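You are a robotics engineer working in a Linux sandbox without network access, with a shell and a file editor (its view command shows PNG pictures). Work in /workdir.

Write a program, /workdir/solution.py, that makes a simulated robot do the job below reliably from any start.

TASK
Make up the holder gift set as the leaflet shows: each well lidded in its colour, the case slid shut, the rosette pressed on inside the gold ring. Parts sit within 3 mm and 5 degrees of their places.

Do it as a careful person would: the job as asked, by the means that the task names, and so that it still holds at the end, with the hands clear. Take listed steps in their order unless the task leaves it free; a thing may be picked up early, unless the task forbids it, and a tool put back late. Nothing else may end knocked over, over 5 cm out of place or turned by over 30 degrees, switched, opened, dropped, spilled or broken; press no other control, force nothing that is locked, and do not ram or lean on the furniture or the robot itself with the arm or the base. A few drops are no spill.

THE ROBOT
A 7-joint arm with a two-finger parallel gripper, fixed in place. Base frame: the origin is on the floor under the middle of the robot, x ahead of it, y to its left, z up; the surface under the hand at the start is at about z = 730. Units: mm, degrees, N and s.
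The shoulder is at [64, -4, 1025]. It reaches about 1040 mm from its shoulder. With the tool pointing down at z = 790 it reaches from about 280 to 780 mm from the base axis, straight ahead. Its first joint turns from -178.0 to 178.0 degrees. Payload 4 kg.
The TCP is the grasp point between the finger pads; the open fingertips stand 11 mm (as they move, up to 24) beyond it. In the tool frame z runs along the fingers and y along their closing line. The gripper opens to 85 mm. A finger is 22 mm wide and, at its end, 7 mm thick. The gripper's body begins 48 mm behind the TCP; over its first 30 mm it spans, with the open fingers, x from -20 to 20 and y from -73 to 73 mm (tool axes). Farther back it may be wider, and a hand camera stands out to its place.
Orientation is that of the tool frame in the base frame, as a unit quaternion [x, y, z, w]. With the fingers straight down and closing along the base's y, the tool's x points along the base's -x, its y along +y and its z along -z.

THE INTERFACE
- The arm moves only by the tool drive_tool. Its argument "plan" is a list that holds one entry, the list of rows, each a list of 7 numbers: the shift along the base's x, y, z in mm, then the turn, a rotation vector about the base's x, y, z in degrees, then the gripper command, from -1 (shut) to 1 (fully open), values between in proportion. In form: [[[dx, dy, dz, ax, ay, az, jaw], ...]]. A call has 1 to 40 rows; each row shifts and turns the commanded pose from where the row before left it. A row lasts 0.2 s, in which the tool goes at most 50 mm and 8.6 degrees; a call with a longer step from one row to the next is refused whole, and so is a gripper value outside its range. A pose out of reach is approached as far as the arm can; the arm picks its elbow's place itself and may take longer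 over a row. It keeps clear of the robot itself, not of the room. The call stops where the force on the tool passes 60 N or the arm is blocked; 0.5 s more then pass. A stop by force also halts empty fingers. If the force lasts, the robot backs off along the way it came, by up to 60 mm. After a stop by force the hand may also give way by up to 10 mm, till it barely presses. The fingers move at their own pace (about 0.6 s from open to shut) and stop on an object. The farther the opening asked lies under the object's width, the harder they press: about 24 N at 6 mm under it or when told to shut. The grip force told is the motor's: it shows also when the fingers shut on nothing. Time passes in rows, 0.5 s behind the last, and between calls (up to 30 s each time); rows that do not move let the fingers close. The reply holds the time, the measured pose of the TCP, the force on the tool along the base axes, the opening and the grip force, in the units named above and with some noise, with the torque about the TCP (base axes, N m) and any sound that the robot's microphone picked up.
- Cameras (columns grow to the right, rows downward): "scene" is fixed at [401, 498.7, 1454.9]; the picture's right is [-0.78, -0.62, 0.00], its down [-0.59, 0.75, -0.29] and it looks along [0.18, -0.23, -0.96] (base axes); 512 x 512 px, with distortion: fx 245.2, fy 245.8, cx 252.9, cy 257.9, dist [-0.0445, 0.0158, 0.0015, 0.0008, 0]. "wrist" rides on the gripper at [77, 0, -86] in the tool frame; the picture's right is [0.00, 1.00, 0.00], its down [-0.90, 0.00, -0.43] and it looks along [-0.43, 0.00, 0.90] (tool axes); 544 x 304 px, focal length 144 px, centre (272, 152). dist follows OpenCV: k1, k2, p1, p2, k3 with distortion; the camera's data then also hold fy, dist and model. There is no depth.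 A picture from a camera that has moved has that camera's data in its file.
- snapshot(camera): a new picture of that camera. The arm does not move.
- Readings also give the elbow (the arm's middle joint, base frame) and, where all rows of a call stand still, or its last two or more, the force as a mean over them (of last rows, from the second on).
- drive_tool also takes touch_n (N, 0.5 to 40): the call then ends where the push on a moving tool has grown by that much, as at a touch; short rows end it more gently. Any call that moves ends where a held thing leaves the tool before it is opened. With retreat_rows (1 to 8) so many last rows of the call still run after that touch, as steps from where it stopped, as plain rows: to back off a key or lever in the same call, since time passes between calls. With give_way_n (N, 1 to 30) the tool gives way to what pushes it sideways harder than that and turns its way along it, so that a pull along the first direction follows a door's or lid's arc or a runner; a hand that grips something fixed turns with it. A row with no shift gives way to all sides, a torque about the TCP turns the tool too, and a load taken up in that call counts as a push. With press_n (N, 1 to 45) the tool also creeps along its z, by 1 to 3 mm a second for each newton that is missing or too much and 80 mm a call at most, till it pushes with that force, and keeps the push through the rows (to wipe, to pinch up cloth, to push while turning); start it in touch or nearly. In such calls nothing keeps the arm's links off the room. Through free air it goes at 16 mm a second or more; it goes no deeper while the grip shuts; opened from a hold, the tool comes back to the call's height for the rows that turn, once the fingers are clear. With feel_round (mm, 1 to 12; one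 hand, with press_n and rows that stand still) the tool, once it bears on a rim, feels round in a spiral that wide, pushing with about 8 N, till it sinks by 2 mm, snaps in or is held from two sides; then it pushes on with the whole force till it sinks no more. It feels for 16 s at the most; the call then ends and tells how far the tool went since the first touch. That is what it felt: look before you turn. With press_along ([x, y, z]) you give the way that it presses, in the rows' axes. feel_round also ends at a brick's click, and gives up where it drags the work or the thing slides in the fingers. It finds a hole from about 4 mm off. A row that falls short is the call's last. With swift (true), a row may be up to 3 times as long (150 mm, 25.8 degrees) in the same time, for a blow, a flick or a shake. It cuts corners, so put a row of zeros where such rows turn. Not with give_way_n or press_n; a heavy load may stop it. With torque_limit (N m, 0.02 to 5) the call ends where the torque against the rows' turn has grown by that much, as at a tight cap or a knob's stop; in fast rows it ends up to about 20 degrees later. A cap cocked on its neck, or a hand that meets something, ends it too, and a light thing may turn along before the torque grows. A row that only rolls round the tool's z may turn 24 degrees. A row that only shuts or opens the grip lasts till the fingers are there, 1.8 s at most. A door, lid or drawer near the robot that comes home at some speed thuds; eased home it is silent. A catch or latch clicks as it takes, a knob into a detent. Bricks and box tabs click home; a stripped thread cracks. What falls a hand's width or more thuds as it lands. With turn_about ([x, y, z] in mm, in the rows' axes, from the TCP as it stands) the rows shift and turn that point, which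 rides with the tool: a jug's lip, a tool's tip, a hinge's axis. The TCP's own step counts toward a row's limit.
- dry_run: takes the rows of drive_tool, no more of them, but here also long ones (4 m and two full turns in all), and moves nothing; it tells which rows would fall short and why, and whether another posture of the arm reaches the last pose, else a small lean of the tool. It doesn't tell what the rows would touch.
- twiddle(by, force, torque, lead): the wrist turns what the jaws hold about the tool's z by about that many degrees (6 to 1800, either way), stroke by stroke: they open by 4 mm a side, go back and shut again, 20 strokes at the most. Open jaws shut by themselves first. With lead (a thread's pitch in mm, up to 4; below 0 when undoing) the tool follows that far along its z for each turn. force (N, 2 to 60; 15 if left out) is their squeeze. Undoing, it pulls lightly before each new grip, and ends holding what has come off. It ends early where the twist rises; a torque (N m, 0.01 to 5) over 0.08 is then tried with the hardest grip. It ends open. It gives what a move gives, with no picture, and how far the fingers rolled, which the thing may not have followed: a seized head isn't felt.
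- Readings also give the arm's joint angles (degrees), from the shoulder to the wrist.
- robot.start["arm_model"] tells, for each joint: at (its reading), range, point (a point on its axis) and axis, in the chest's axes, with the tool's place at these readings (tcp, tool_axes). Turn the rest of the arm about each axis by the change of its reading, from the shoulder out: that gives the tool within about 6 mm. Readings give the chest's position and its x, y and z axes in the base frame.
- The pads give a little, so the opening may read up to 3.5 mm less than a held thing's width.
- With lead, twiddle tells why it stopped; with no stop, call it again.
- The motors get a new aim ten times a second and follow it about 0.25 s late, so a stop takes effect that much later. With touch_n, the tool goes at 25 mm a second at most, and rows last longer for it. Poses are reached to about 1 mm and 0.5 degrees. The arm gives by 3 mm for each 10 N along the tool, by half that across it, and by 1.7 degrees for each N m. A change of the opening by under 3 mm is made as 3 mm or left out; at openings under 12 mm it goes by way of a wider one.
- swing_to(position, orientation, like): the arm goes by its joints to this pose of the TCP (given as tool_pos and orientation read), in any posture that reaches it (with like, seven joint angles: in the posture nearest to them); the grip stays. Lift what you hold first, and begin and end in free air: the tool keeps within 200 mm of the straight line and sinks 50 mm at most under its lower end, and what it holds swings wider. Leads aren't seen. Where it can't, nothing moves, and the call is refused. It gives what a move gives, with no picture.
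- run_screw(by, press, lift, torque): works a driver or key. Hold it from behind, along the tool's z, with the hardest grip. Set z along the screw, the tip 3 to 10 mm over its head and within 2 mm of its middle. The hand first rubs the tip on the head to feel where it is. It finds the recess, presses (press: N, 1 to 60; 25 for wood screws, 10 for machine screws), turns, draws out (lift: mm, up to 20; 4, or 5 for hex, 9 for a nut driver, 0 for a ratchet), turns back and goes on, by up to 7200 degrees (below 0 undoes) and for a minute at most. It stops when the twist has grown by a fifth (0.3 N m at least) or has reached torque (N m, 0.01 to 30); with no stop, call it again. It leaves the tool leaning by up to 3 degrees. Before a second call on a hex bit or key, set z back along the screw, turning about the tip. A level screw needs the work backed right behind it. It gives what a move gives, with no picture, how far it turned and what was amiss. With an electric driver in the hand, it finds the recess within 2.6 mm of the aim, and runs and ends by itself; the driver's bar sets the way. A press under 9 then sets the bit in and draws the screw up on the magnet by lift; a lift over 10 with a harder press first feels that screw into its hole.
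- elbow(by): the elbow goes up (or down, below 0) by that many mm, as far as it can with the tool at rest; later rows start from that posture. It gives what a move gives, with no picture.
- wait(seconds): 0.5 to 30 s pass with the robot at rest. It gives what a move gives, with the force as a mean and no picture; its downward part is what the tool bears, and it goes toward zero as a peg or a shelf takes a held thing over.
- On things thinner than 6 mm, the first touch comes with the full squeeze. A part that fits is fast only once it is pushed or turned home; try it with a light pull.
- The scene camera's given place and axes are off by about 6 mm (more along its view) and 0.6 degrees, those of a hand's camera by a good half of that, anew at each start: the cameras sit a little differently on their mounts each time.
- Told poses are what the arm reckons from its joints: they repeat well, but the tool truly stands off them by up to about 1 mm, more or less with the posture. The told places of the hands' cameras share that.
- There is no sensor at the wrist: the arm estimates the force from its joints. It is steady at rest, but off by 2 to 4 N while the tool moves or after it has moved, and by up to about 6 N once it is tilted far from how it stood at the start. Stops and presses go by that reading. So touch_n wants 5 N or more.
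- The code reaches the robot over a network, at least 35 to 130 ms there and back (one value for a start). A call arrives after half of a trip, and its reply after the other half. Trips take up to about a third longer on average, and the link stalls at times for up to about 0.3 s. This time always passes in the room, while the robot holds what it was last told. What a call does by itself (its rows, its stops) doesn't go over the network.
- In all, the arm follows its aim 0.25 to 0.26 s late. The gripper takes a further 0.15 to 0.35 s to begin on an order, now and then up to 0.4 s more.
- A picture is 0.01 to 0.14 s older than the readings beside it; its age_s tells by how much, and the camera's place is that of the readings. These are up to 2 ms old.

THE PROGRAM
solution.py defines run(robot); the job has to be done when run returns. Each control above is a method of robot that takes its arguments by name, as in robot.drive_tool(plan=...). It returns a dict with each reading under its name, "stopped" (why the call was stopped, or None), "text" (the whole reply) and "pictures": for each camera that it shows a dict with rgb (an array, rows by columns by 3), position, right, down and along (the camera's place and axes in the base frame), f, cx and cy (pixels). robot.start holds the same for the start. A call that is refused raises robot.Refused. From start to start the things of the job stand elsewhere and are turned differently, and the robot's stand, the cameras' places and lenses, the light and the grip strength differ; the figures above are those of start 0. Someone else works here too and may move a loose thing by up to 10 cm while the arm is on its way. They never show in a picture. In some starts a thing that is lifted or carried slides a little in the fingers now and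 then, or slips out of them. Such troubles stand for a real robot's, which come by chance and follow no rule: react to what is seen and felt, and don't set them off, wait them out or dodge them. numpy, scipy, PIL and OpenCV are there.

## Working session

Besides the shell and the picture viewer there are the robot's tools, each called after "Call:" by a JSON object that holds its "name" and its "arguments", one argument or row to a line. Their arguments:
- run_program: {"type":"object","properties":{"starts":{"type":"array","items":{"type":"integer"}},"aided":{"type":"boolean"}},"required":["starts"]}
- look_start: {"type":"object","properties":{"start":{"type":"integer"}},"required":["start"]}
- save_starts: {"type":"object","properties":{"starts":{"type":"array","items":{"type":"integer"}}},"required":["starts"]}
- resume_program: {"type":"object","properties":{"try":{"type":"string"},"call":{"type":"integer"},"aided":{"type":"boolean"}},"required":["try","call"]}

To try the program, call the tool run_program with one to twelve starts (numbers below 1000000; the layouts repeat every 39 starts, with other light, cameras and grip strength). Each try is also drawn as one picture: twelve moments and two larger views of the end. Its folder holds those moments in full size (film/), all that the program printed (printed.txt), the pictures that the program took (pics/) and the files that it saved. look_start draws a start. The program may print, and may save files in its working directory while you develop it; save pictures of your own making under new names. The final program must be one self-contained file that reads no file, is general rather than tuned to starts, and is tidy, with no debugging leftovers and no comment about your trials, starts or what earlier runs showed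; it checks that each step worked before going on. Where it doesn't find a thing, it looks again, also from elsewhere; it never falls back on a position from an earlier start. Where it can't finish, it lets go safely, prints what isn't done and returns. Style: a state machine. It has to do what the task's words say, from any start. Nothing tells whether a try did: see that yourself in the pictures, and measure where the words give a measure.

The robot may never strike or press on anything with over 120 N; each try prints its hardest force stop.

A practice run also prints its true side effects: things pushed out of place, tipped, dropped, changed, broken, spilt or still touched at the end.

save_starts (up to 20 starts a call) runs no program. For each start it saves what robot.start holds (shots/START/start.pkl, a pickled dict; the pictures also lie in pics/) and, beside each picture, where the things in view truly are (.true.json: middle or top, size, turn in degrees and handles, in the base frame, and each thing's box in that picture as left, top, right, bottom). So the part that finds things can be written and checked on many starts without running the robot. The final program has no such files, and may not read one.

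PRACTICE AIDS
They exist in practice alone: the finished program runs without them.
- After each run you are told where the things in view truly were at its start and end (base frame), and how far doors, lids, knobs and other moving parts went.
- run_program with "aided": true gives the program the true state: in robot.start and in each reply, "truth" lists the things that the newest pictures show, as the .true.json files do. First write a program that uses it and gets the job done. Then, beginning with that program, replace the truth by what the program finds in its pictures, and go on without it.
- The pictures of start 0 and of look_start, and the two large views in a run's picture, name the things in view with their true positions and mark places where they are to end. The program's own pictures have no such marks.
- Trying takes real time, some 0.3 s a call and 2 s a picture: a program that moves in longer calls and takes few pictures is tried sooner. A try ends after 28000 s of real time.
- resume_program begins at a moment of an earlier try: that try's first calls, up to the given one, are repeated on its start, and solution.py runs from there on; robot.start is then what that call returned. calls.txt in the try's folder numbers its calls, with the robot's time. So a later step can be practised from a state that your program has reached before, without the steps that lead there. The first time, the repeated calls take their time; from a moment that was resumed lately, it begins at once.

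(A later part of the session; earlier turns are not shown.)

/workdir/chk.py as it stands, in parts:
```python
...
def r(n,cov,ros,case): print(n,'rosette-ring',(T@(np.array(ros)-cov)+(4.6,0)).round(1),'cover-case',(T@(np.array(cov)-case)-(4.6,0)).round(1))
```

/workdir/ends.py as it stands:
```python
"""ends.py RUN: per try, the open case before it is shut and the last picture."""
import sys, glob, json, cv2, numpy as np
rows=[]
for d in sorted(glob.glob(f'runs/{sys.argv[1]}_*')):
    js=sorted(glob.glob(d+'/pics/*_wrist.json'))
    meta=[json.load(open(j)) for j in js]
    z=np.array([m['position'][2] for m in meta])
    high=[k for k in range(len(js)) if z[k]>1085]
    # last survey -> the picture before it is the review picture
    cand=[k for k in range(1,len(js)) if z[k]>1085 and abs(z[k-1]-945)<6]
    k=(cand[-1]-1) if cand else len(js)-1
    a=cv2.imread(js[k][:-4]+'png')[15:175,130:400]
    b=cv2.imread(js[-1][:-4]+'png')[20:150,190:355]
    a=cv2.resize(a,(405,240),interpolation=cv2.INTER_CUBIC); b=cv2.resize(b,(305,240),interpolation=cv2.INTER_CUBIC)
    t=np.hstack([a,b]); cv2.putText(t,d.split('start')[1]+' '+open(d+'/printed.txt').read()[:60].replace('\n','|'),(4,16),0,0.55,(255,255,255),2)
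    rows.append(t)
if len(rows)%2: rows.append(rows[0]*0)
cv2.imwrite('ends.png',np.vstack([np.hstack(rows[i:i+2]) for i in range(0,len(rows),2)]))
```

View /workdir/tmp.png

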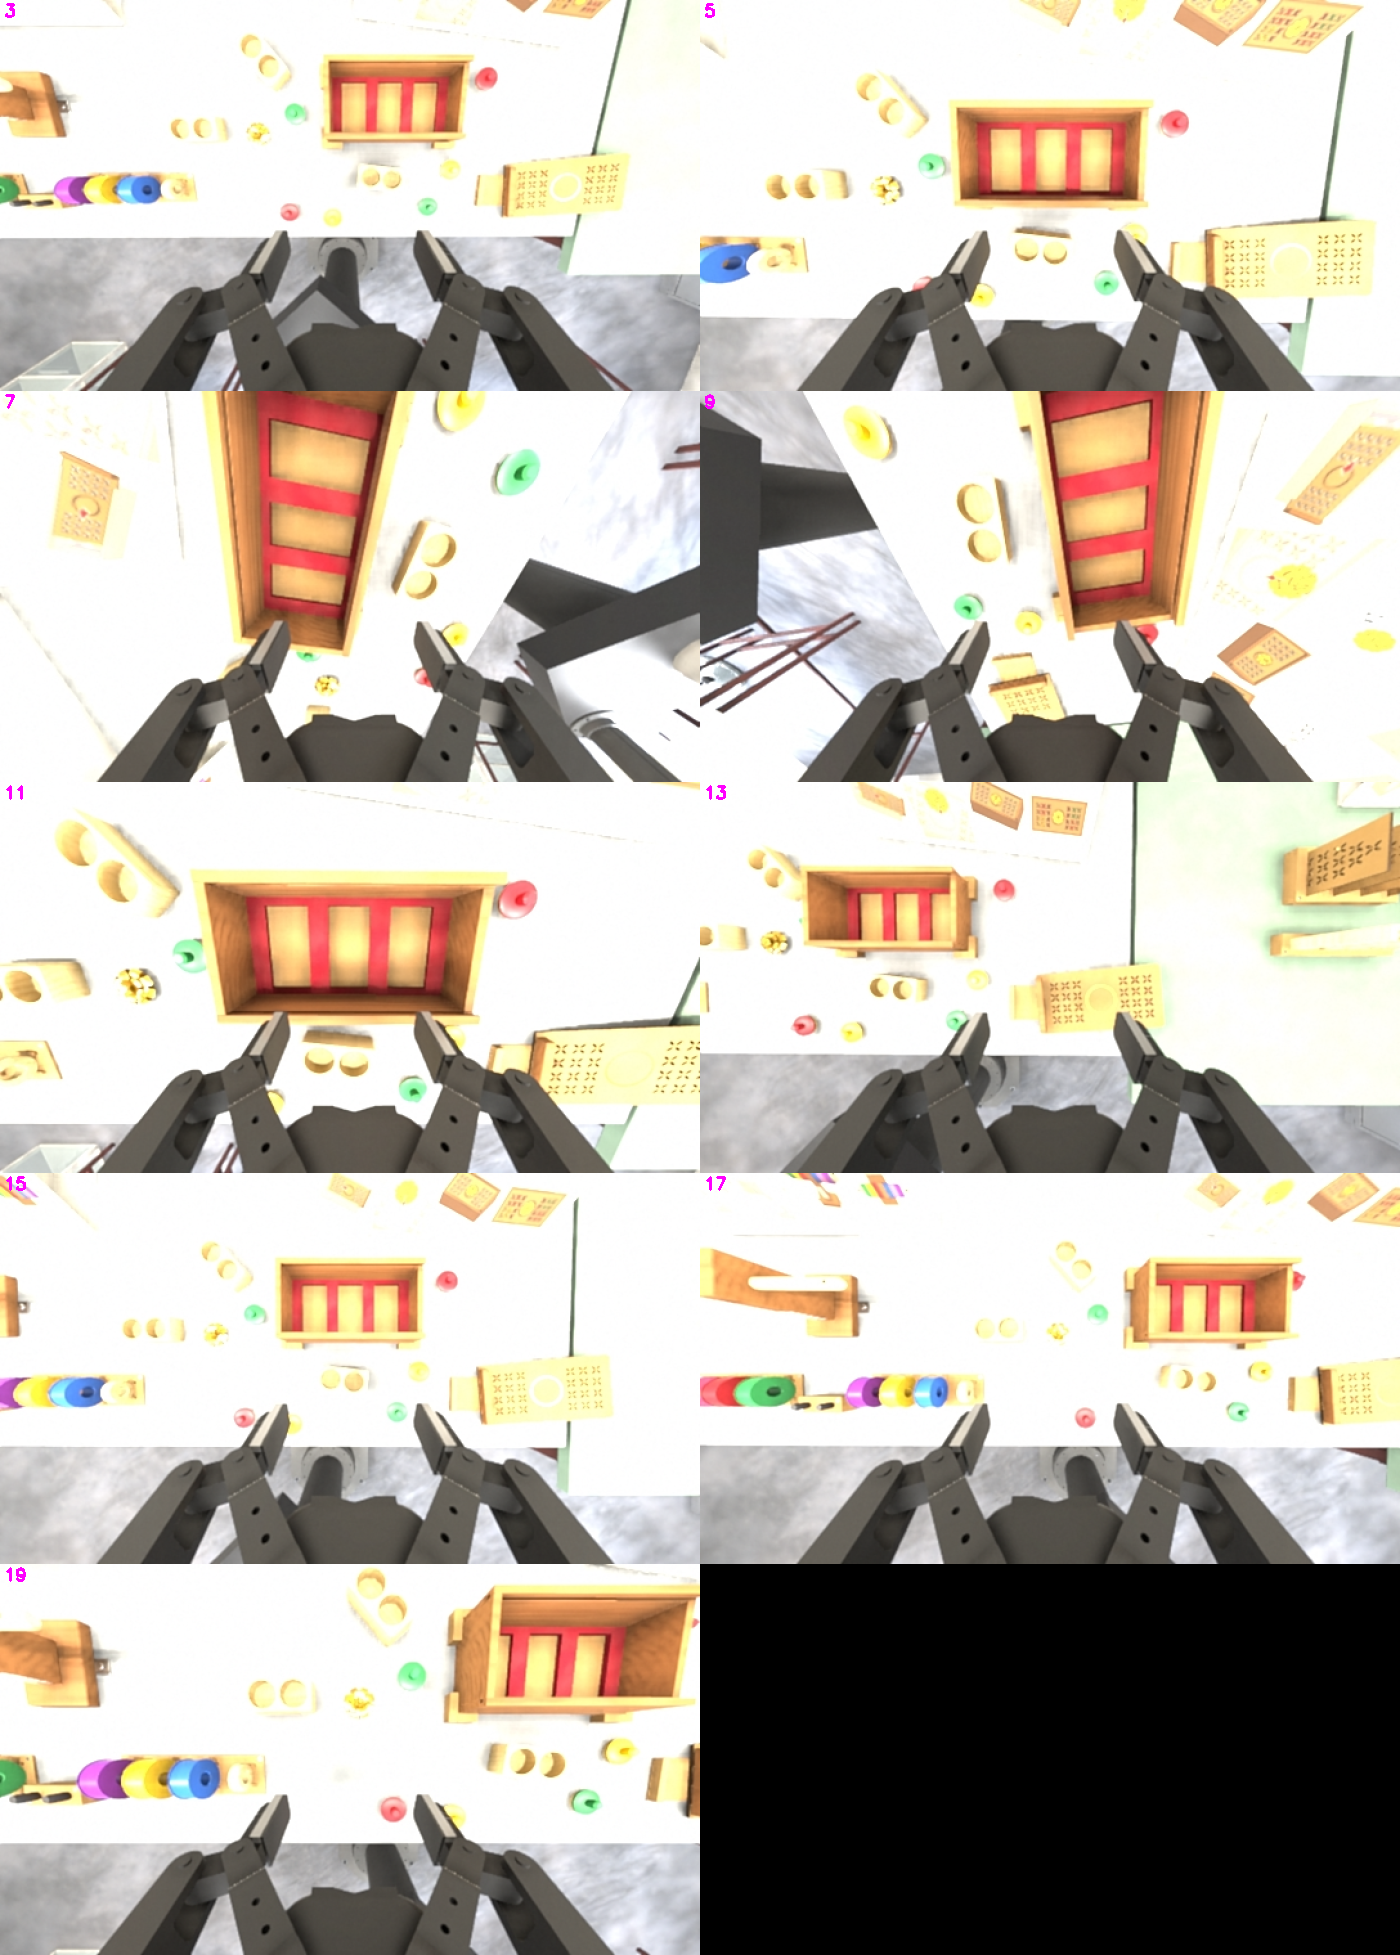

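View /workdir/ends.png

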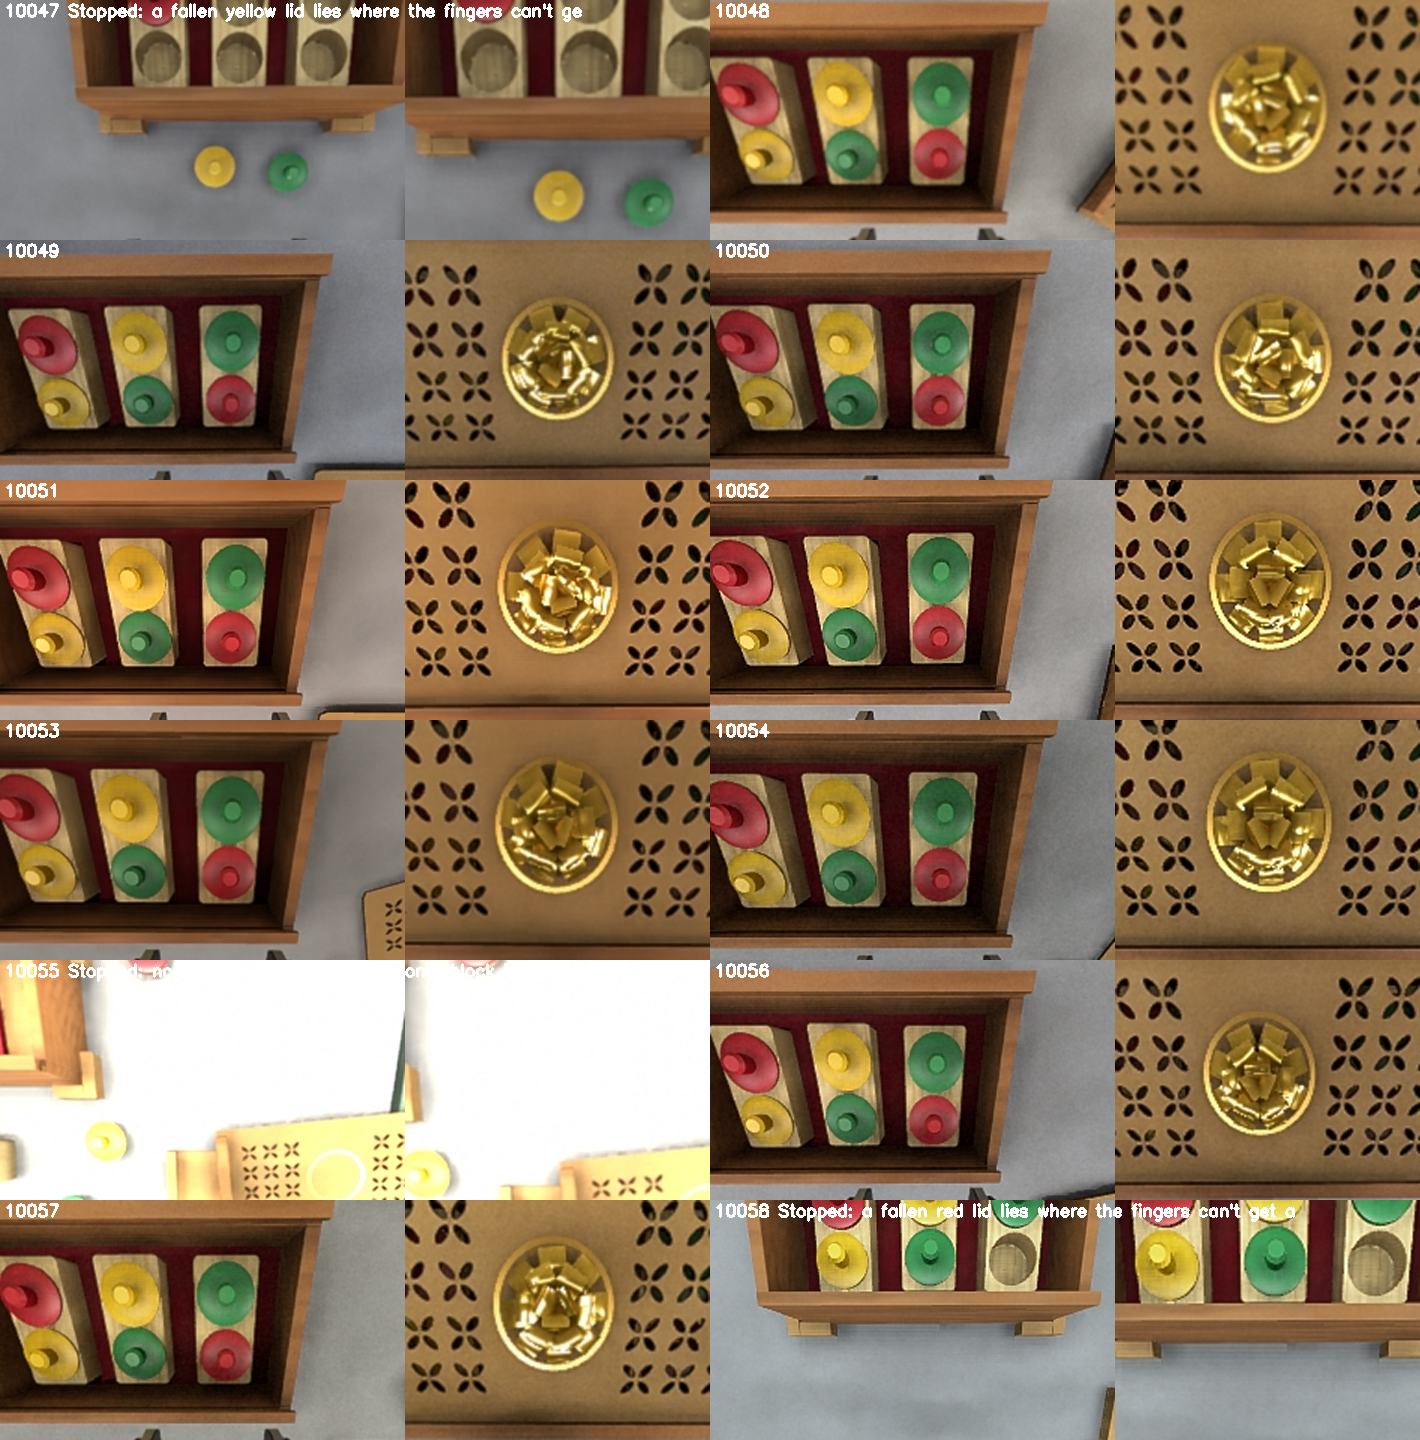

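Call:
{"name": "run_program", "arguments": {
  "starts": [10047,10058]
}}

```text
start 10047: the program ran to its end; ended at 594 s after 328 calls; force stops 0; side effects: none; picture: runs/129_start10047/film.png
truly, at the start (base frame, mm): waxed holder block middle [388.0, 553.0, 746.0], turned -155.0 degrees; waxed holder block middle [298.0, 447.0, 746.0], turned 58.0 degrees; waxed holder block middle [351.0, 384.0, 746.0], turned 33.0 degrees; knobbed lid middle [377.0, 302.0, 743.0], turned 179.0 degrees; knobbed lid middle [459.0, 249.0, 743.0], turned -30.0 degrees; knobbed lid middle [501.0, 187.0, 743.0], turned -48.0 degrees; knobbed lid middle [466.0, 398.0, 743.0], turned 24.0 degrees; knobbed lid middle [516.0, 339.0, 743.0], turned -11.0 degrees; knobbed lid middle [670.0, 331.0, 743.0], turned -155.0 degrees; sliding fretwork lid middle [711.0, 151.0, 749.0], turned -118.0 degrees; stick-on rosette middle [373.0, 705.0, 740.0], turned -169.0 degrees; presentation case middle [561.0, 462.0, 766.0], turned -45.0 degrees
truly, at the end (base frame, mm): waxed holder block middle [611.0, 413.0, 752.0], turned -135.0 degrees; waxed holder block middle [512.0, 512.0, 752.0], turned 45.0 degrees; knobbed lid middle [526.0, 527.0, 775.0], turned 180.0 degrees; knobbed lid middle [496.0, 497.0, 774.0], turned -11.0 degrees; knobbed lid middle [626.0, 429.0, 774.0], turned -11.0 degrees; knobbed lid middle [596.0, 398.0, 775.0], turned -110.0 degrees; sliding fretwork lid middle [564.0, 460.0, 802.0], turned -45.0 degrees; stick-on rosette middle [561.0, 463.0, 806.0], turned -178.0 degrees; presentation case middle [561.0, 463.0, 766.0], turned -45.0 degrees; leaflet middle [681.0, 659.0, 863.0], turned -45.0 degrees

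start 10058: the program ran to its end; ended at 538 s after 309 calls; force stops 0; side effects: none; picture: runs/129_start10058/film.png
truly, at the start (base frame, mm): waxed holder block middle [291.0, 400.0, 746.0], turned 18.0 degrees; waxed holder block middle [507.0, 386.0, 746.0], turned 49.0 degrees; waxed holder block middle [428.0, 247.0, 746.0], turned -136.0 degrees; knobbed lid middle [468.0, 182.0, 743.0], turned -22.0 degrees; knobbed lid middle [542.0, 120.0, 743.0], turned -25.0 degrees; knobbed lid middle [595.0, 38.0, 743.0], turned -30.0 degrees; knobbed lid middle [555.0, 230.0, 743.0], turned -124.0 degrees; knobbed lid middle [629.0, 169.0, 743.0], turned -44.0 degrees; knobbed lid middle [643.0, 99.0, 743.0], turned -51.0 degrees; sliding fretwork lid middle [818.0, -34.0, 751.0], turned -5.0 degrees; stick-on rosette middle [531.0, 535.0, 740.0], turned -35.0 degrees; wooden collar middle [242.0, 484.0, 754.0], turned -49.0 degrees; narrow ribbon reel middle [201.0, 525.0, 763.0], turned 130.0 degrees; narrow ribbon reel middle [160.0, 566.0, 763.0], turned 130.0 degrees; narrow ribbon reel middle [119.0, 607.0, 763.0], turned 130.0 degrees
truly, at the end (base frame, mm): waxed holder block middle [617.0, 334.0, 752.0], turned 45.0 degrees; waxed holder block middle [715.0, 236.0, 752.0], turned -135.0 degrees; knobbed lid middle [700.0, 220.0, 775.0], turned -22.0 degrees; knobbed lid middle [601.0, 319.0, 775.0], turned -124.0 degrees; knobbed lid middle [731.0, 251.0, 775.0], turned -44.0 degrees; knobbed lid middle [632.0, 350.0, 774.0], turned -34.0 degrees; sliding fretwork lid middle [669.0, 282.0, 802.0], turned -45.0 degrees; stick-on rosette middle [666.0, 286.0, 806.0], turned -45.0 degrees; presentation case middle [666.0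, 285.0, 766.0], turned -45.0 degrees; leaflet middle [804.0, 494.0, 863.0], turned -38.0 degrees
```

View /workdir/runs/128_start10055/pics/000_wrist.png

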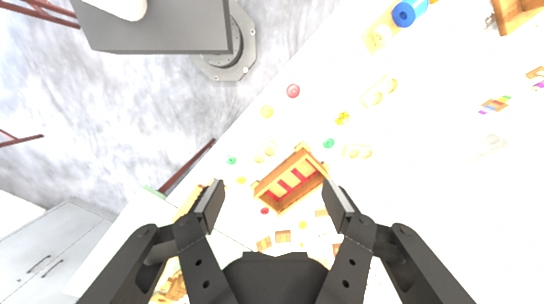

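```bash
cd /workdir && cp solution.py final_v7.py; cat chk.py
```

```text
import numpy as np
T=np.array([[1,-1],[1,1]])/2**.5
def r(n,cov,ros,case): print(n,'rosette-ring',(T@(np.array(ros)-cov)+(4.6,0)).round(1),'cover-case',(T@(np.array(cov)-case)-(4.6,0)).round(1))
```

Call:
{"name": "run_program", "arguments": {
  "starts": [10059,10060,10061,11037,11038,11039,11040,11041,11042,11043,11044,11045]
}}

```text
start 10059: the program ran to its end; ended at 575 s after 323 calls; force stops 0; side effects: none; picture: runs/130_start10059/film.png
truly, at the start (base frame, mm): waxed holder block middle [261.0, 503.0, 746.0], turned 146.0 degrees; waxed holder block middle [471.0, 506.0, 746.0], turned 119.0 degrees; waxed holder block middle [414.0, 346.0, 746.0], turned 87.0 degrees; knobbed lid middle [353.0, 461.0, 743.0], turned 167.0 degrees; knobbed lid middle [708.0, -33.0, 743.0], turned 53.0 degrees; knobbed lid middle [480.0, 217.0, 743.0], turned -29.0 degrees; knobbed lid middle [594.0, 227.0, 743.0], turned -5.0 degrees; knobbed lid middle [298.0, 397.0, 743.0], turned 144.0 degrees; knobbed lid middle [537.0, 294.0, 743.0], turned 173.0 degrees; sliding fretwork lid middle [780.0, 137.0, 747.0], turned -40.0 degrees; stick-on rosette middle [582.0, 683.0, 740.0], turned 78.0 degrees; wooden collar middle [206.0, 590.0, 754.0], turned -49.0 degrees; narrow ribbon reel middle [165.0, 631.0, 763.0], turned 130.0 degrees; narrow ribbon reel middle [124.0, 672.0, 763.0], turned 130.0 degrees; narrow ribbon reel middle [83.0, 713.0, 763.0], turned 130.0 degrees
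truly, at the end (base frame, mm): waxed holder block middle [681.0, 344.0, 752.0], turned 45.0 degrees; waxed holder block middle [583.0, 442.0, 752.0], turned 45.0 degrees; knobbed lid middle [667.0, 329.0, 775.0], turned 134.0 degrees; knobbed lid middle [567.0, 427.0, 775.0], turned 10.0 degrees; knobbed lid middle [697.0, 359.0, 775.0], turned 114.0 degrees; knobbed lid middle [599.0, 458.0, 775.0], turned -173.0 degrees; sliding fretwork lid middle [634.0, 389.0, 802.0], turned -45.0 degrees; stick-on rosette middle [631.0, 393.0, 806.0], turned 89.0 degrees; presentation case middle [631.0, 392.0, 766.0], turned -45.0 degrees; leaflet middle [891.0, 471.0, 863.0], turned -54.0 degrees

start 10060: the program ran to its end; ended at 561 s after 320 calls; force stops 0; side effects: none; picture: runs/130_start10060/film.png
truly, at the start (base frame, mm): waxed holder block middle [477.0, 591.0, 746.0], turned 48.0 degrees; waxed holder block middle [298.0, 465.0, 746.0], turned 79.0 degrees; waxed holder block middle [411.0, 331.0, 746.0], turned 138.0 degrees; knobbed lid middle [320.0, 319.0, 743.0], turned -54.0 degrees; knobbed lid middle [484.0, 152.0, 743.0], turned -48.0 degrees; knobbed lid middle [587.0, 150.0, 743.0], turned -60.0 degrees; knobbed lid middle [474.0, 265.0, 743.0], turned -31.0 degrees; knobbed lid middle [675.0, 186.0, 743.0], turned 77.0 degrees; knobbed lid middle [531.0, 220.0, 743.0], turned -79.0 degrees; sliding fretwork lid middle [794.0, 10.0, 749.0], turned 152.0 degrees; stick-on rosette middle [431.0, 501.0, 740.0], turned -17.0 degrees; presentation case middle [596.0, 356.0, 766.0], turned -45.0 degrees
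truly, at the end (base frame, mm): waxed holder block middle [547.0, 406.0, 752.0], turned 45.0 degrees; waxed holder block middle [646.0, 308.0, 752.0], turned -135.0 degrees; knobbed lid middle [630.0, 293.0, 775.0], turned -70.0 degrees; knobbed lid middle [533.0, 392.0, 775.0], turned -18.0 degrees; knobbed lid middle [661.0, 322.0, 775.0], turned -46.0 degrees; knobbed lid middle [563.0, 422.0, 775.0], turned -63.0 degrees; sliding fretwork lid middle [599.0, 354.0, 802.0], turned -45.0 degrees; stick-on rosette middle [597.0, 358.0, 806.0], turned -178.0 degrees; presentation case middle [596.0, 357.0, 766.0], turned -45.0 degrees; leaflet middle [857.0, 399.0, 863.0], turned -45.0 degrees

start 10061: the program ran to its end; ended at 560 s after 320 calls; force stops 0; side effects: none; picture: runs/130_start10061/film.png
truly, at the start (base frame, mm): waxed holder block middle [179.0, 330.0, 746.0], turned 106.0 degrees; waxed holder block middle [274.0, 465.0, 746.0], turned 159.0 degrees; waxed holder block middle [354.0, 193.0, 746.0], turned 42.0 degrees; knobbed lid middle [454.0, 3.0, 743.0], turned 36.0 degrees; knobbed lid middle [772.0, 52.0, 743.0], turned 163.0 degrees; knobbed lid middle [485.0, 75.0, 743.0], turned 82.0 degrees; knobbed lid middle [422.0, 110.0, 743.0], turned -140.0 degrees; knobbed lid middle [528.0, 131.0, 743.0], turned -59.0 degrees; knobbed lid middle [710.0, 93.0, 743.0], turned 142.0 degrees; sliding fretwork lid middle [664.0, -107.0, 752.0], turned -25.0 degrees; stick-on rosette middle [397.0, 435.0, 740.0], turned 175.0 degrees; presentation case middle [561.0, 250.0, 766.0], turned -45.0 degrees
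truly, at the end (base frame, mm): waxed holder block middle [610.0, 201.0, 752.0], turned -135.0 degrees; waxed holder block middle [512.0, 300.0, 752.0], turned 45.0 degrees; knobbed lid middle [527.0, 315.0, 775.0], turned 66.0 degrees; knobbed lid middle [497.0, 284.0, 775.0], turned -166.0 degrees; knobbed lid middle [627.0, 216.0, 775.0], turned 81.0 degrees; knobbed lid middle [596.0, 185.0, 775.0], turned 156.0 degrees; sliding fretwork lid middle [563.0, 247.0, 802.0], turned -45.0 degrees; stick-on rosette middle [559.0, 250.0, 806.0], turned -170.0 degrees; presentation case middle [560.0, 250.0, 766.0], turned -45.0 degrees; leaflet middle [713.0, 437.0, 863.0], turned -56.0 degrees

start 11037: the program ran to its end; ended at 539 s after 313 calls; force stops 0; side effects: none; picture: runs/130_start11037/film.png
truly, at the start (base frame, mm): waxed holder block middle [269.0, 385.0, 746.0], turned 146.0 degrees; waxed holder block middle [337.0, 441.0, 746.0], turned -63.0 degrees; waxed holder block middle [385.0, 333.0, 746.0], turned 45.0 degrees; knobbed lid middle [370.0, 225.0, 743.0], turned -47.0 degrees; knobbed lid middle [425.0, 268.0, 743.0], turned -69.0 degrees; knobbed lid middle [493.0, 178.0, 743.0], turned -51.0 degrees; knobbed lid middle [346.0, 550.0, 743.0], turned 76.0 degrees; knobbed lid middle [490.0, 302.0, 743.0], turned 153.0 degrees; knobbed lid middle [532.0, 249.0, 743.0], turned -58.0 degrees; sliding fretwork lid middle [681.0, 110.0, 747.0], turned -176.0 degrees; stick-on rosette middle [212.0, 541.0, 740.0], turned 119.0 degrees; presentation case middle [561.0, 391.0, 766.0], turned -45.0 degrees
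truly, at the end (base frame, mm): waxed holder block middle [611.0, 342.0, 752.0], turned 45.0 degrees; waxed holder block middle [561.0, 393.0, 752.0], turned -135.0 degrees; waxed holder block middle [513.0, 442.0, 752.0], turned 45.0 degrees; knobbed lid middle [595.0, 327.0, 775.0], turned -46.0 degrees; knobbed lid middle [497.0, 425.0, 775.0], turned -54.0 degrees; knobbed lid middle [626.0, 357.0, 775.0], turned 153.0 degrees; knobbed lid middle [528.0, 456.0, 775.0], turned -43.0 degrees; sliding fretwork lid middle [564.0, 389.0, 802.0], turned -45.0 degrees; stick-on rosette middle [561.0, 390.0, 806.0], turned -50.0 degrees; presentation case middle [561.0, 392.0, 766.0], turned -45.0 degrees; leaflet middle [832.0, 474.0, 863.0], turned -30.0 degrees

start 11038: the program ran to its end; ended at 540 s after 314 calls; force stops 0; side effects: none; picture: runs/130_start11038/film.png
truly, at the start (base frame, mm): waxed holder block middle [335.0, 411.0, 746.0], turned 48.0 degrees; waxed holder block middle [423.0, 553.0, 746.0], turned -149.0 degrees; waxed holder block middle [365.0, 302.0, 746.0], turned -152.0 degrees; knobbed lid middle [404.0, 210.0, 743.0], turned -68.0 degrees; knobbed lid middle [642.0, 130.0, 743.0], turned -174.0 degrees; knobbed lid middle [528.0, 185.0, 743.0], turned -56.0 degrees; knobbed lid middle [433.0, 450.0, 743.0], turned 154.0 degrees; knobbed lid middle [705.0, 194.0, 743.0], turned 51.0 degrees; knobbed lid middle [520.0, 49.0, 743.0], turned 55.0 degrees; sliding fretwork lid middle [713.0, 10.0, 748.0], turned -136.0 degrees; stick-on rosette middle [164.0, 426.0, 740.0], turned -107.0 degrees; presentation case middle [561.0, 320.0, 766.0], turned -45.0 degrees
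truly, at the end (base frame, mm): waxed holder block middle [510.0, 370.0, 752.0], turned 45.0 degrees; waxed holder block middle [609.0, 270.0, 752.0], turned -135.0 degrees; knobbed lid middle [525.0, 384.0, 775.0], turned -54.0 degrees; knobbed lid middle [496.0, 354.0, 775.0], turned 154.0 degrees; knobbed lid middle [624.0, 285.0, 775.0], turned 65.0 degrees; knobbed lid middle [593.0, 255.0, 775.0], turned 85.0 degrees; sliding fretwork lid middle [563.0, 318.0, 802.0], turned -45.0 degrees; stick-on rosette middle [560.0, 322.0, 806.0], turned 87.0 degrees; presentation case middle [560.0, 321.0, 766.0], turned -45.0 degrees; leaflet middle [803.0, 411.0, 863.0], turned -49.0 degrees

start 11039: the program ran to its end; ended at 641 s after 354 calls; force stops 0; side effects: none; picture: runs/130_start11039/film.png
truly, at the start (base frame, mm): waxed holder block middle [265.0, 394.0, 746.0], turned -45.0 degrees; waxed holder block middle [180.0, 595.0, 746.0], turned -6.0 degrees; waxed holder block middle [271.0, 222.0, 746.0], turned -126.0 degrees; knobbed lid middle [348.0, 170.0, 743.0], turned 3.0 degrees; knobbed lid middle [366.0, 442.0, 743.0], turned -146.0 degrees; knobbed lid middle [438.0, 75.0, 743.0], turned 38.0 degrees; knobbed lid middle [426.0, 232.0, 743.0], turned -122.0 degrees; knobbed lid middle [480.0, 135.0, 743.0], turned 103.0 degrees; knobbed lid middle [583.0, 159.0, 743.0], turned 14.0 degrees; sliding fretwork lid middle [685.0, -18.0, 748.0], turned 93.0 degrees; stick-on rosette middle [324.0, 579.0, 740.0], turned 131.0 degrees; presentation case middle [490.0, 320.0, 766.0], turned -45.0 degrees; leaflet middle [724.0, 398.0, 863.0], turned -41.0 degrees
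truly, at the end (base frame, mm): waxed holder block middle [538.0, 271.0, 752.0], turned 45.0 degrees; waxed holder block middle [439.0, 370.0, 752.0], turned -135.0 degrees; knobbed lid middle [454.0, 384.0, 775.0], turned 17.0 degrees; knobbed lid middle [424.0, 354.0, 775.0], turned 153.0 degrees; knobbed lid middle [552.0, 287.0, 775.0], turned 118.0 degrees; knobbed lid middle [523.0, 256.0, 775.0], turned 30.0 degrees; sliding fretwork lid middle [493.0, 318.0, 802.0], turned -45.0 degrees; stick-on rosette middle [489.0, 322.0, 806.0], turned -46.0 degrees; presentation case middle [489.0, 321.0, 766.0], turned -45.0 degrees; leaflet middle [724.0, 398.0, 863.0], turned -41.0 degrees

start 11040: the program ran to its end; ended at 573 s after 315 calls; force stops 0; side effects: none; picture: runs/130_start11040/film.png
truly, at the start (base frame, mm): waxed holder block middle [228.0, 536.0, 746.0], turned -173.0 degrees; waxed holder block middle [399.0, 515.0, 746.0], turned 164.0 degrees; waxed holder block middle [352.0, 394.0, 746.0], turned 103.0 degrees; knobbed lid middle [707.0, 263.0, 743.0], turned 78.0 degrees; knobbed lid middle [513.0, 204.0, 743.0], turned -136.0 degrees; knobbed lid middle [552.0, 143.0, 743.0], turned 123.0 degrees; knobbed lid middle [572.0, 657.0, 743.0], turned -143.0 degrees; knobbed lid middle [515.0, 317.0, 743.0], turned -71.0 degrees; knobbed lid middle [442.0, 286.0, 743.0], turned -61.0 degrees; sliding fretwork lid middle [783.0, 109.0, 749.0], turned 82.0 degrees; stick-on rosette middle [380.0, 652.0, 740.0], turned -43.0 degrees; presentation case middle [596.0, 426.0, 766.0], turned -45.0 degrees
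truly, at the end (base frame, mm): waxed holder block middle [546.0, 476.0, 752.0], turned -135.0 degrees; waxed holder block middle [596.0, 427.0, 752.0], turned -135.0 degrees; waxed holder block middle [644.0, 378.0, 752.0], turned 45.0 degrees; knobbed lid middle [629.0, 363.0, 775.0], turned 93.0 degrees; knobbed lid middle [660.0, 393.0, 775.0], turned 137.0 degrees; knobbed lid middle [532.0, 461.0, 775.0], turned -143.0 degrees; knobbed lid middle [561.0, 491.0, 775.0], turned -47.0 degrees; sliding fretwork lid middle [598.0, 423.0, 802.0], turned -45.0 degrees; stick-on rosette middle [595.0, 426.0, 806.0], turned -46.0 degrees; presentation case middle [596.0, 427.0, 766.0], turned -45.0 degrees; leaflet middle [859.0, 506.0, 863.0], turned -40.0 degrees

start 11041: the program ran to its end; ended at 646 s after 346 calls; force stops 0; side effects: none; picture: runs/130_start11041/film.png
truly, at the start (base frame, mm): waxed holder block middle [181.0, 561.0, 746.0], turned 13.0 degrees; waxed holder block middle [200.0, 300.0, 746.0], turned 72.0 degrees; waxed holder block middle [274.0, 250.0, 746.0], turned 37.0 degrees; knobbed lid middle [595.0, 152.0, 743.0], turned 99.0 degrees; knobbed lid middle [448.0, 13.0, 743.0], turned 126.0 degrees; knobbed lid middle [393.0, 146.0, 743.0], turned -32.0 degrees; knobbed lid middle [377.0, 243.0, 743.0], turned -17.0 degrees; knobbed lid middle [272.0, 414.0, 743.0], turned -55.0 degrees; knobbed lid middle [484.0, 124.0, 743.0], turned -56.0 degrees; sliding fretwork lid middle [626.0, -68.0, 753.0], turned 137.0 degrees; stick-on rosette middle [361.0, 513.0, 740.0], turned 78.0 degrees; wooden collar middle [65.0, 519.0, 754.0], turned -49.0 degrees; narrow ribbon reel middle [24.0, 560.0, 763.0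], turned 130.0 degrees; narrow ribbon reel middle [-17.0, 601.0, 763.0], turned 130.0 degrees
truly, at the end (base frame, mm): waxed holder block middle [539.0, 271.0, 752.0], turned 45.0 degrees; waxed holder block middle [440.0, 370.0, 752.0], turned 45.0 degrees; knobbed lid middle [455.0, 385.0, 775.0], turned 128.0 degrees; knobbed lid middle [424.0, 354.0, 775.0], turned -16.0 degrees; knobbed lid middle [554.0, 286.0, 775.0], turned -84.0 degrees; knobbed lid middle [523.0, 256.0, 775.0], turned -41.0 degrees; sliding fretwork lid middle [493.0, 319.0, 802.0], turned -45.0 degrees; stick-on rosette middle [490.0, 322.0, 806.0], turned -92.0 degrees; presentation case middle [489.0, 321.0, 766.0], turned -45.0 degrees; leaflet middle [723.0, 492.0, 863.0], turned -48.0 degrees

start 11042: the program ran to its end; ended at 545 s after 315 calls; force stops 0; side effects: none; picture: runs/130_start11042/film.png
truly, at the start (base frame, mm): waxed holder block middle [308.0, 493.0, 746.0], turned 106.0 degrees; waxed holder block middle [270.0, 355.0, 746.0], turned 15.0 degrees; waxed holder block middle [404.0, 417.0, 746.0], turned 19.0 degrees; knobbed lid middle [142.0, 349.0, 743.0], turned 27.0 degrees; knobbed lid middle [488.0, 171.0, 743.0], turned -126.0 degrees; knobbed lid middle [475.0, 47.0, 743.0], turned -69.0 degrees; knobbed lid middle [410.0, 115.0, 743.0], turned 153.0 degrees; knobbed lid middle [612.0, 107.0, 743.0], turned -153.0 degrees; knobbed lid middle [532.0, 92.0, 743.0], turned -61.0 degrees; sliding fretwork lid middle [721.0, -60.0, 750.0], turned -159.0 degrees; stick-on rosette middle [320.0, 280.0, 740.0], turned -68.0 degrees; presentation case middle [525.0, 285.0, 766.0], turned -45.0 degrees; wooden collar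 middle [100.0, 484.0, 754.0], turned -49.0 degrees
truly, at the end (base frame, mm): waxed holder block middle [475.0, 334.0, 752.0], turned 45.0 degrees; waxed holder block middle [575.0, 236.0, 752.0], turned 45.0 degrees; knobbed lid middle [491.0, 349.0, 775.0], turned -3.0 degrees; knobbed lid middle [460.0, 319.0, 775.0], turned -111.0 degrees; knobbed lid middle [591.0, 251.0, 775.0], turned -138.0 degrees; knobbed lid middle [560.0, 220.0, 775.0], turned -46.0 degrees; sliding fretwork lid middle [528.0, 282.0, 802.0], turned -45.0 degrees; stick-on rosette middle [524.0, 286.0, 806.0], turned 116.0 degrees; presentation case middle [525.0, 286.0, 766.0], turned -45.0 degrees; leaflet middle [749.0, 458.0, 863.0], turned -53.0 degrees

start 11043: the program ran to its end; ended at 659 s after 378 calls; force stops 0; side effects: none; picture: runs/130_start11043/film.png
truly, at the start (base frame, mm): waxed holder block middle [438.0, 533.0, 746.0], turned -131.0 degrees; waxed holder block middle [362.0, 454.0, 746.0], turned 135.0 degrees; waxed holder block middle [421.0, 388.0, 746.0], turned 46.0 degrees; knobbed lid middle [384.0, 305.0, 743.0], turned -138.0 degrees; knobbed lid middle [444.0, 279.0, 743.0], turned -43.0 degrees; knobbed lid middle [488.0, 229.0, 743.0], turned -49.0 degrees; knobbed lid middle [498.0, 355.0, 743.0], turned -54.0 degrees; knobbed lid middle [563.0, 304.0, 743.0], turned -51.0 degrees; knobbed lid middle [589.0, 232.0, 743.0], turned -40.0 degrees; sliding fretwork lid middle [730.0, 108.0, 752.0], turned -13.0 degrees; stick-on rosette middle [296.0, 374.0, 740.0], turned -124.0 degrees; presentation case middle [596.0, 426.0, 766.0], turned -45.0 degrees; wooden collar middle [171.0, 625.0, 754.0], turned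 -49.0 degrees; leaflet middle [705.0, 609.0, 863.0], turned -44.0 degrees
truly, at the end (base frame, mm): waxed holder block middle [646.0, 378.0, 752.0], turned -135.0 degrees; waxed holder block middle [597.0, 427.0, 752.0], turned 45.0 degrees; waxed holder block middle [547.0, 476.0, 752.0], turned 45.0 degrees; knobbed lid middle [563.0, 491.0, 775.0], turned -138.0 degrees; knobbed lid middle [531.0, 461.0, 775.0], turned -54.0 degrees; knobbed lid middle [660.0, 394.0, 775.0], turned -53.0 degrees; knobbed lid middle [631.0, 362.0, 775.0], turned -40.0 degrees; sliding fretwork lid middle [599.0, 424.0, 802.0], turned -45.0 degrees; stick-on rosette middle [596.0, 426.0, 806.0], turned -128.0 degrees; presentation case middle [595.0, 427.0, 766.0], turned -45.0 degrees; leaflet middle [705.0, 609.0, 863.0], turned -44.0 degrees

start 11044: the program ran to its end; ended at 637 s after 373 calls; force stops 0; side effects: none; picture: runs/130_start11044/film.png
truly, at the start (base frame, mm): waxed holder block middle [277.0, 317.0, 746.0], turned -106.0 degrees; waxed holder block middle [430.0, 147.0, 746.0], turned -137.0 degrees; waxed holder block middle [411.0, 253.0, 746.0], turned 45.0 degrees; knobbed lid middle [347.0, 527.0, 743.0], turned -18.0 degrees; knobbed lid middle [589.0, 93.0, 743.0], turned 70.0 degrees; knobbed lid middle [528.0, 195.0, 743.0], turned 7.0 degrees; knobbed lid middle [757.0, 110.0, 743.0], turned -71.0 degrees; knobbed lid middle [388.0, 407.0, 743.0], turned 131.0 degrees; knobbed lid middle [482.0, 82.0, 743.0], turned -114.0 degrees; sliding fretwork lid middle [744.0, -60.0, 752.0], turned -51.0 degrees; stick-on rosette middle [538.0, 561.0, 740.0], turned 142.0 degrees; presentation case middle [596.0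, 285.0, 766.0], turned -45.0 degrees; leaflet middle [790.0, 414.0, 863.0], turned -59.0 degrees
truly, at the end (base frame, mm): waxed holder block middle [645.0, 238.0, 752.0], turned -135.0 degrees; waxed holder block middle [547.0, 336.0, 752.0], turned 45.0 degrees; knobbed lid middle [563.0, 351.0, 775.0], turned -49.0 degrees; knobbed lid middle [532.0, 320.0, 775.0], turned -50.0 degrees; knobbed lid middle [661.0, 253.0, 775.0], turned 115.0 degrees; knobbed lid middle [630.0, 223.0, 775.0], turned -99.0 degrees; sliding fretwork lid middle [600.0, 284.0, 802.0], turned -45.0 degrees; stick-on rosette middle [595.0, 287.0, 806.0], turned -72.0 degrees; presentation case middle [596.0, 286.0, 766.0], turned -45.0 degrees; leaflet middle [790.0, 414.0, 863.0], turned -59.0 degrees

start 11045: the program ran to its end; ended at 565 s after 327 calls; force stops 0; side effects: none; picture: runs/130_start11045/film.png
truly, at the start (base frame, mm): waxed holder block middle [282.0, 416.0, 746.0], turned 167.0 degrees; waxed holder block middle [354.0, 358.0, 746.0], turned 45.0 degrees; waxed holder block middle [456.0, 556.0, 746.0], turned 54.0 degrees; knobbed lid middle [459.0, 221.0, 743.0], turned -15.0 degrees; knobbed lid middle [421.0, 318.0, 743.0], turned 80.0 degrees; knobbed lid middle [367.0, 267.0, 743.0], turned 150.0 degrees; knobbed lid middle [533.0, 272.0, 743.0], turned -129.0 degrees; knobbed lid middle [538.0, 112.0, 743.0], turned 42.0 degrees; knobbed lid middle [585.0, 157.0, 743.0], turned 71.0 degrees; sliding fretwork lid middle [705.0, 64.0, 743.0], turned 38.0 degrees; stick-on rosette middle [393.0, 484.0, 740.0], turned 42.0 degrees; wooden collar middle [171.0, 554.0, 754.0], turned -49.0 degrees; narrow ribbon reel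 middle [130.0, 595.0, 763.0], turned 130.0 degrees; narrow ribbon reel middle [89.0, 636.0, 763.0], turned 130.0 degrees; narrow ribbon reel middle [48.0, 677.0, 763.0], turned 130.0 degrees; stop peg middle [-21.0, 711.0, 758.0], turned -45.0 degrees
truly, at the end (base frame, mm): waxed holder block middle [645.0, 307.0, 752.0], turned 44.0 degrees; waxed holder block middle [546.0, 405.0, 752.0], turned 45.0 degrees; knobbed lid middle [561.0, 420.0, 775.0], turned 0.0 degrees; knobbed lid middle [531.0, 390.0, 775.0], turned 81.0 degrees; knobbed lid middle [660.0, 321.0, 775.0], turned 57.0 degrees; knobbed lid middle [630.0, 291.0, 775.0], turned 85.0 degrees; sliding fretwork lid middle [598.0, 353.0, 802.0], turned -45.0 degrees; stick-on rosette middle [596.0, 357.0, 806.0], turned -132.0 degrees; presentation case middle [595.0, 356.0, 766.0], turned -45.0 degrees; leaflet middle [780.0, 486.0, 863.0], turned -46.0 degrees
```

```bash
cd /workdir && python3 - <<'E'
from chk import r
r(10059,(634,389),(631,393),(631,392));r(10060,(599,354),(597,358),(596,357));r(10061,(563,247),(559,250),(560,250))
r(11037,(564,389),(561,390),(561,392));r(11038,(563,318),(560,322),(560,321));r(11039,(493,318),(489,322),(489,321))
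r(11040,(598,423),(595,426),(596,427));r(11041,(493,319),(490,322),(489,321));r(11042,(528,282),(524,286),(525,286))
r(11043,(599,424),(596,426),(595,427));r(11044,(600,284),(595,287),(596,286));r(11045,(598,353),(596,357),(595,356))
E
cat runs/130_*/printed.txt; python3 ends.py 130 >/dev/null
```

```text
10059 rosette-ring [-0.3  0.7] cover-case [-0.4  0. ]
10060 rosette-ring [0.4 1.4] cover-case [-0.4  0. ]
10061 rosette-ring [-0.3 -0.7] cover-case [-0.4  0. ]
11037 rosette-ring [ 1.8 -1.4] cover-case [-0.4  0. ]
11038 rosette-ring [-0.3  0.7] cover-case [-0.4  0. ]
11039 rosette-ring [-1.1  0. ] cover-case [0.3 0.7]
11040 rosette-ring [0.4 0. ] cover-case [-0.4 -1.4]
11041 rosette-ring [0.4 0. ] cover-case [-0.4  1.4]
11042 rosette-ring [-1.1  0. ] cover-case [ 0.3 -0.7]
11043 rosette-ring [ 1.1 -0.7] cover-case [0.3 0.7]
11044 rosette-ring [-1.1 -1.4] cover-case [-0.4  1.4]
11045 rosette-ring [0.4 1.4] cover-case [-0.4  0. ]
```

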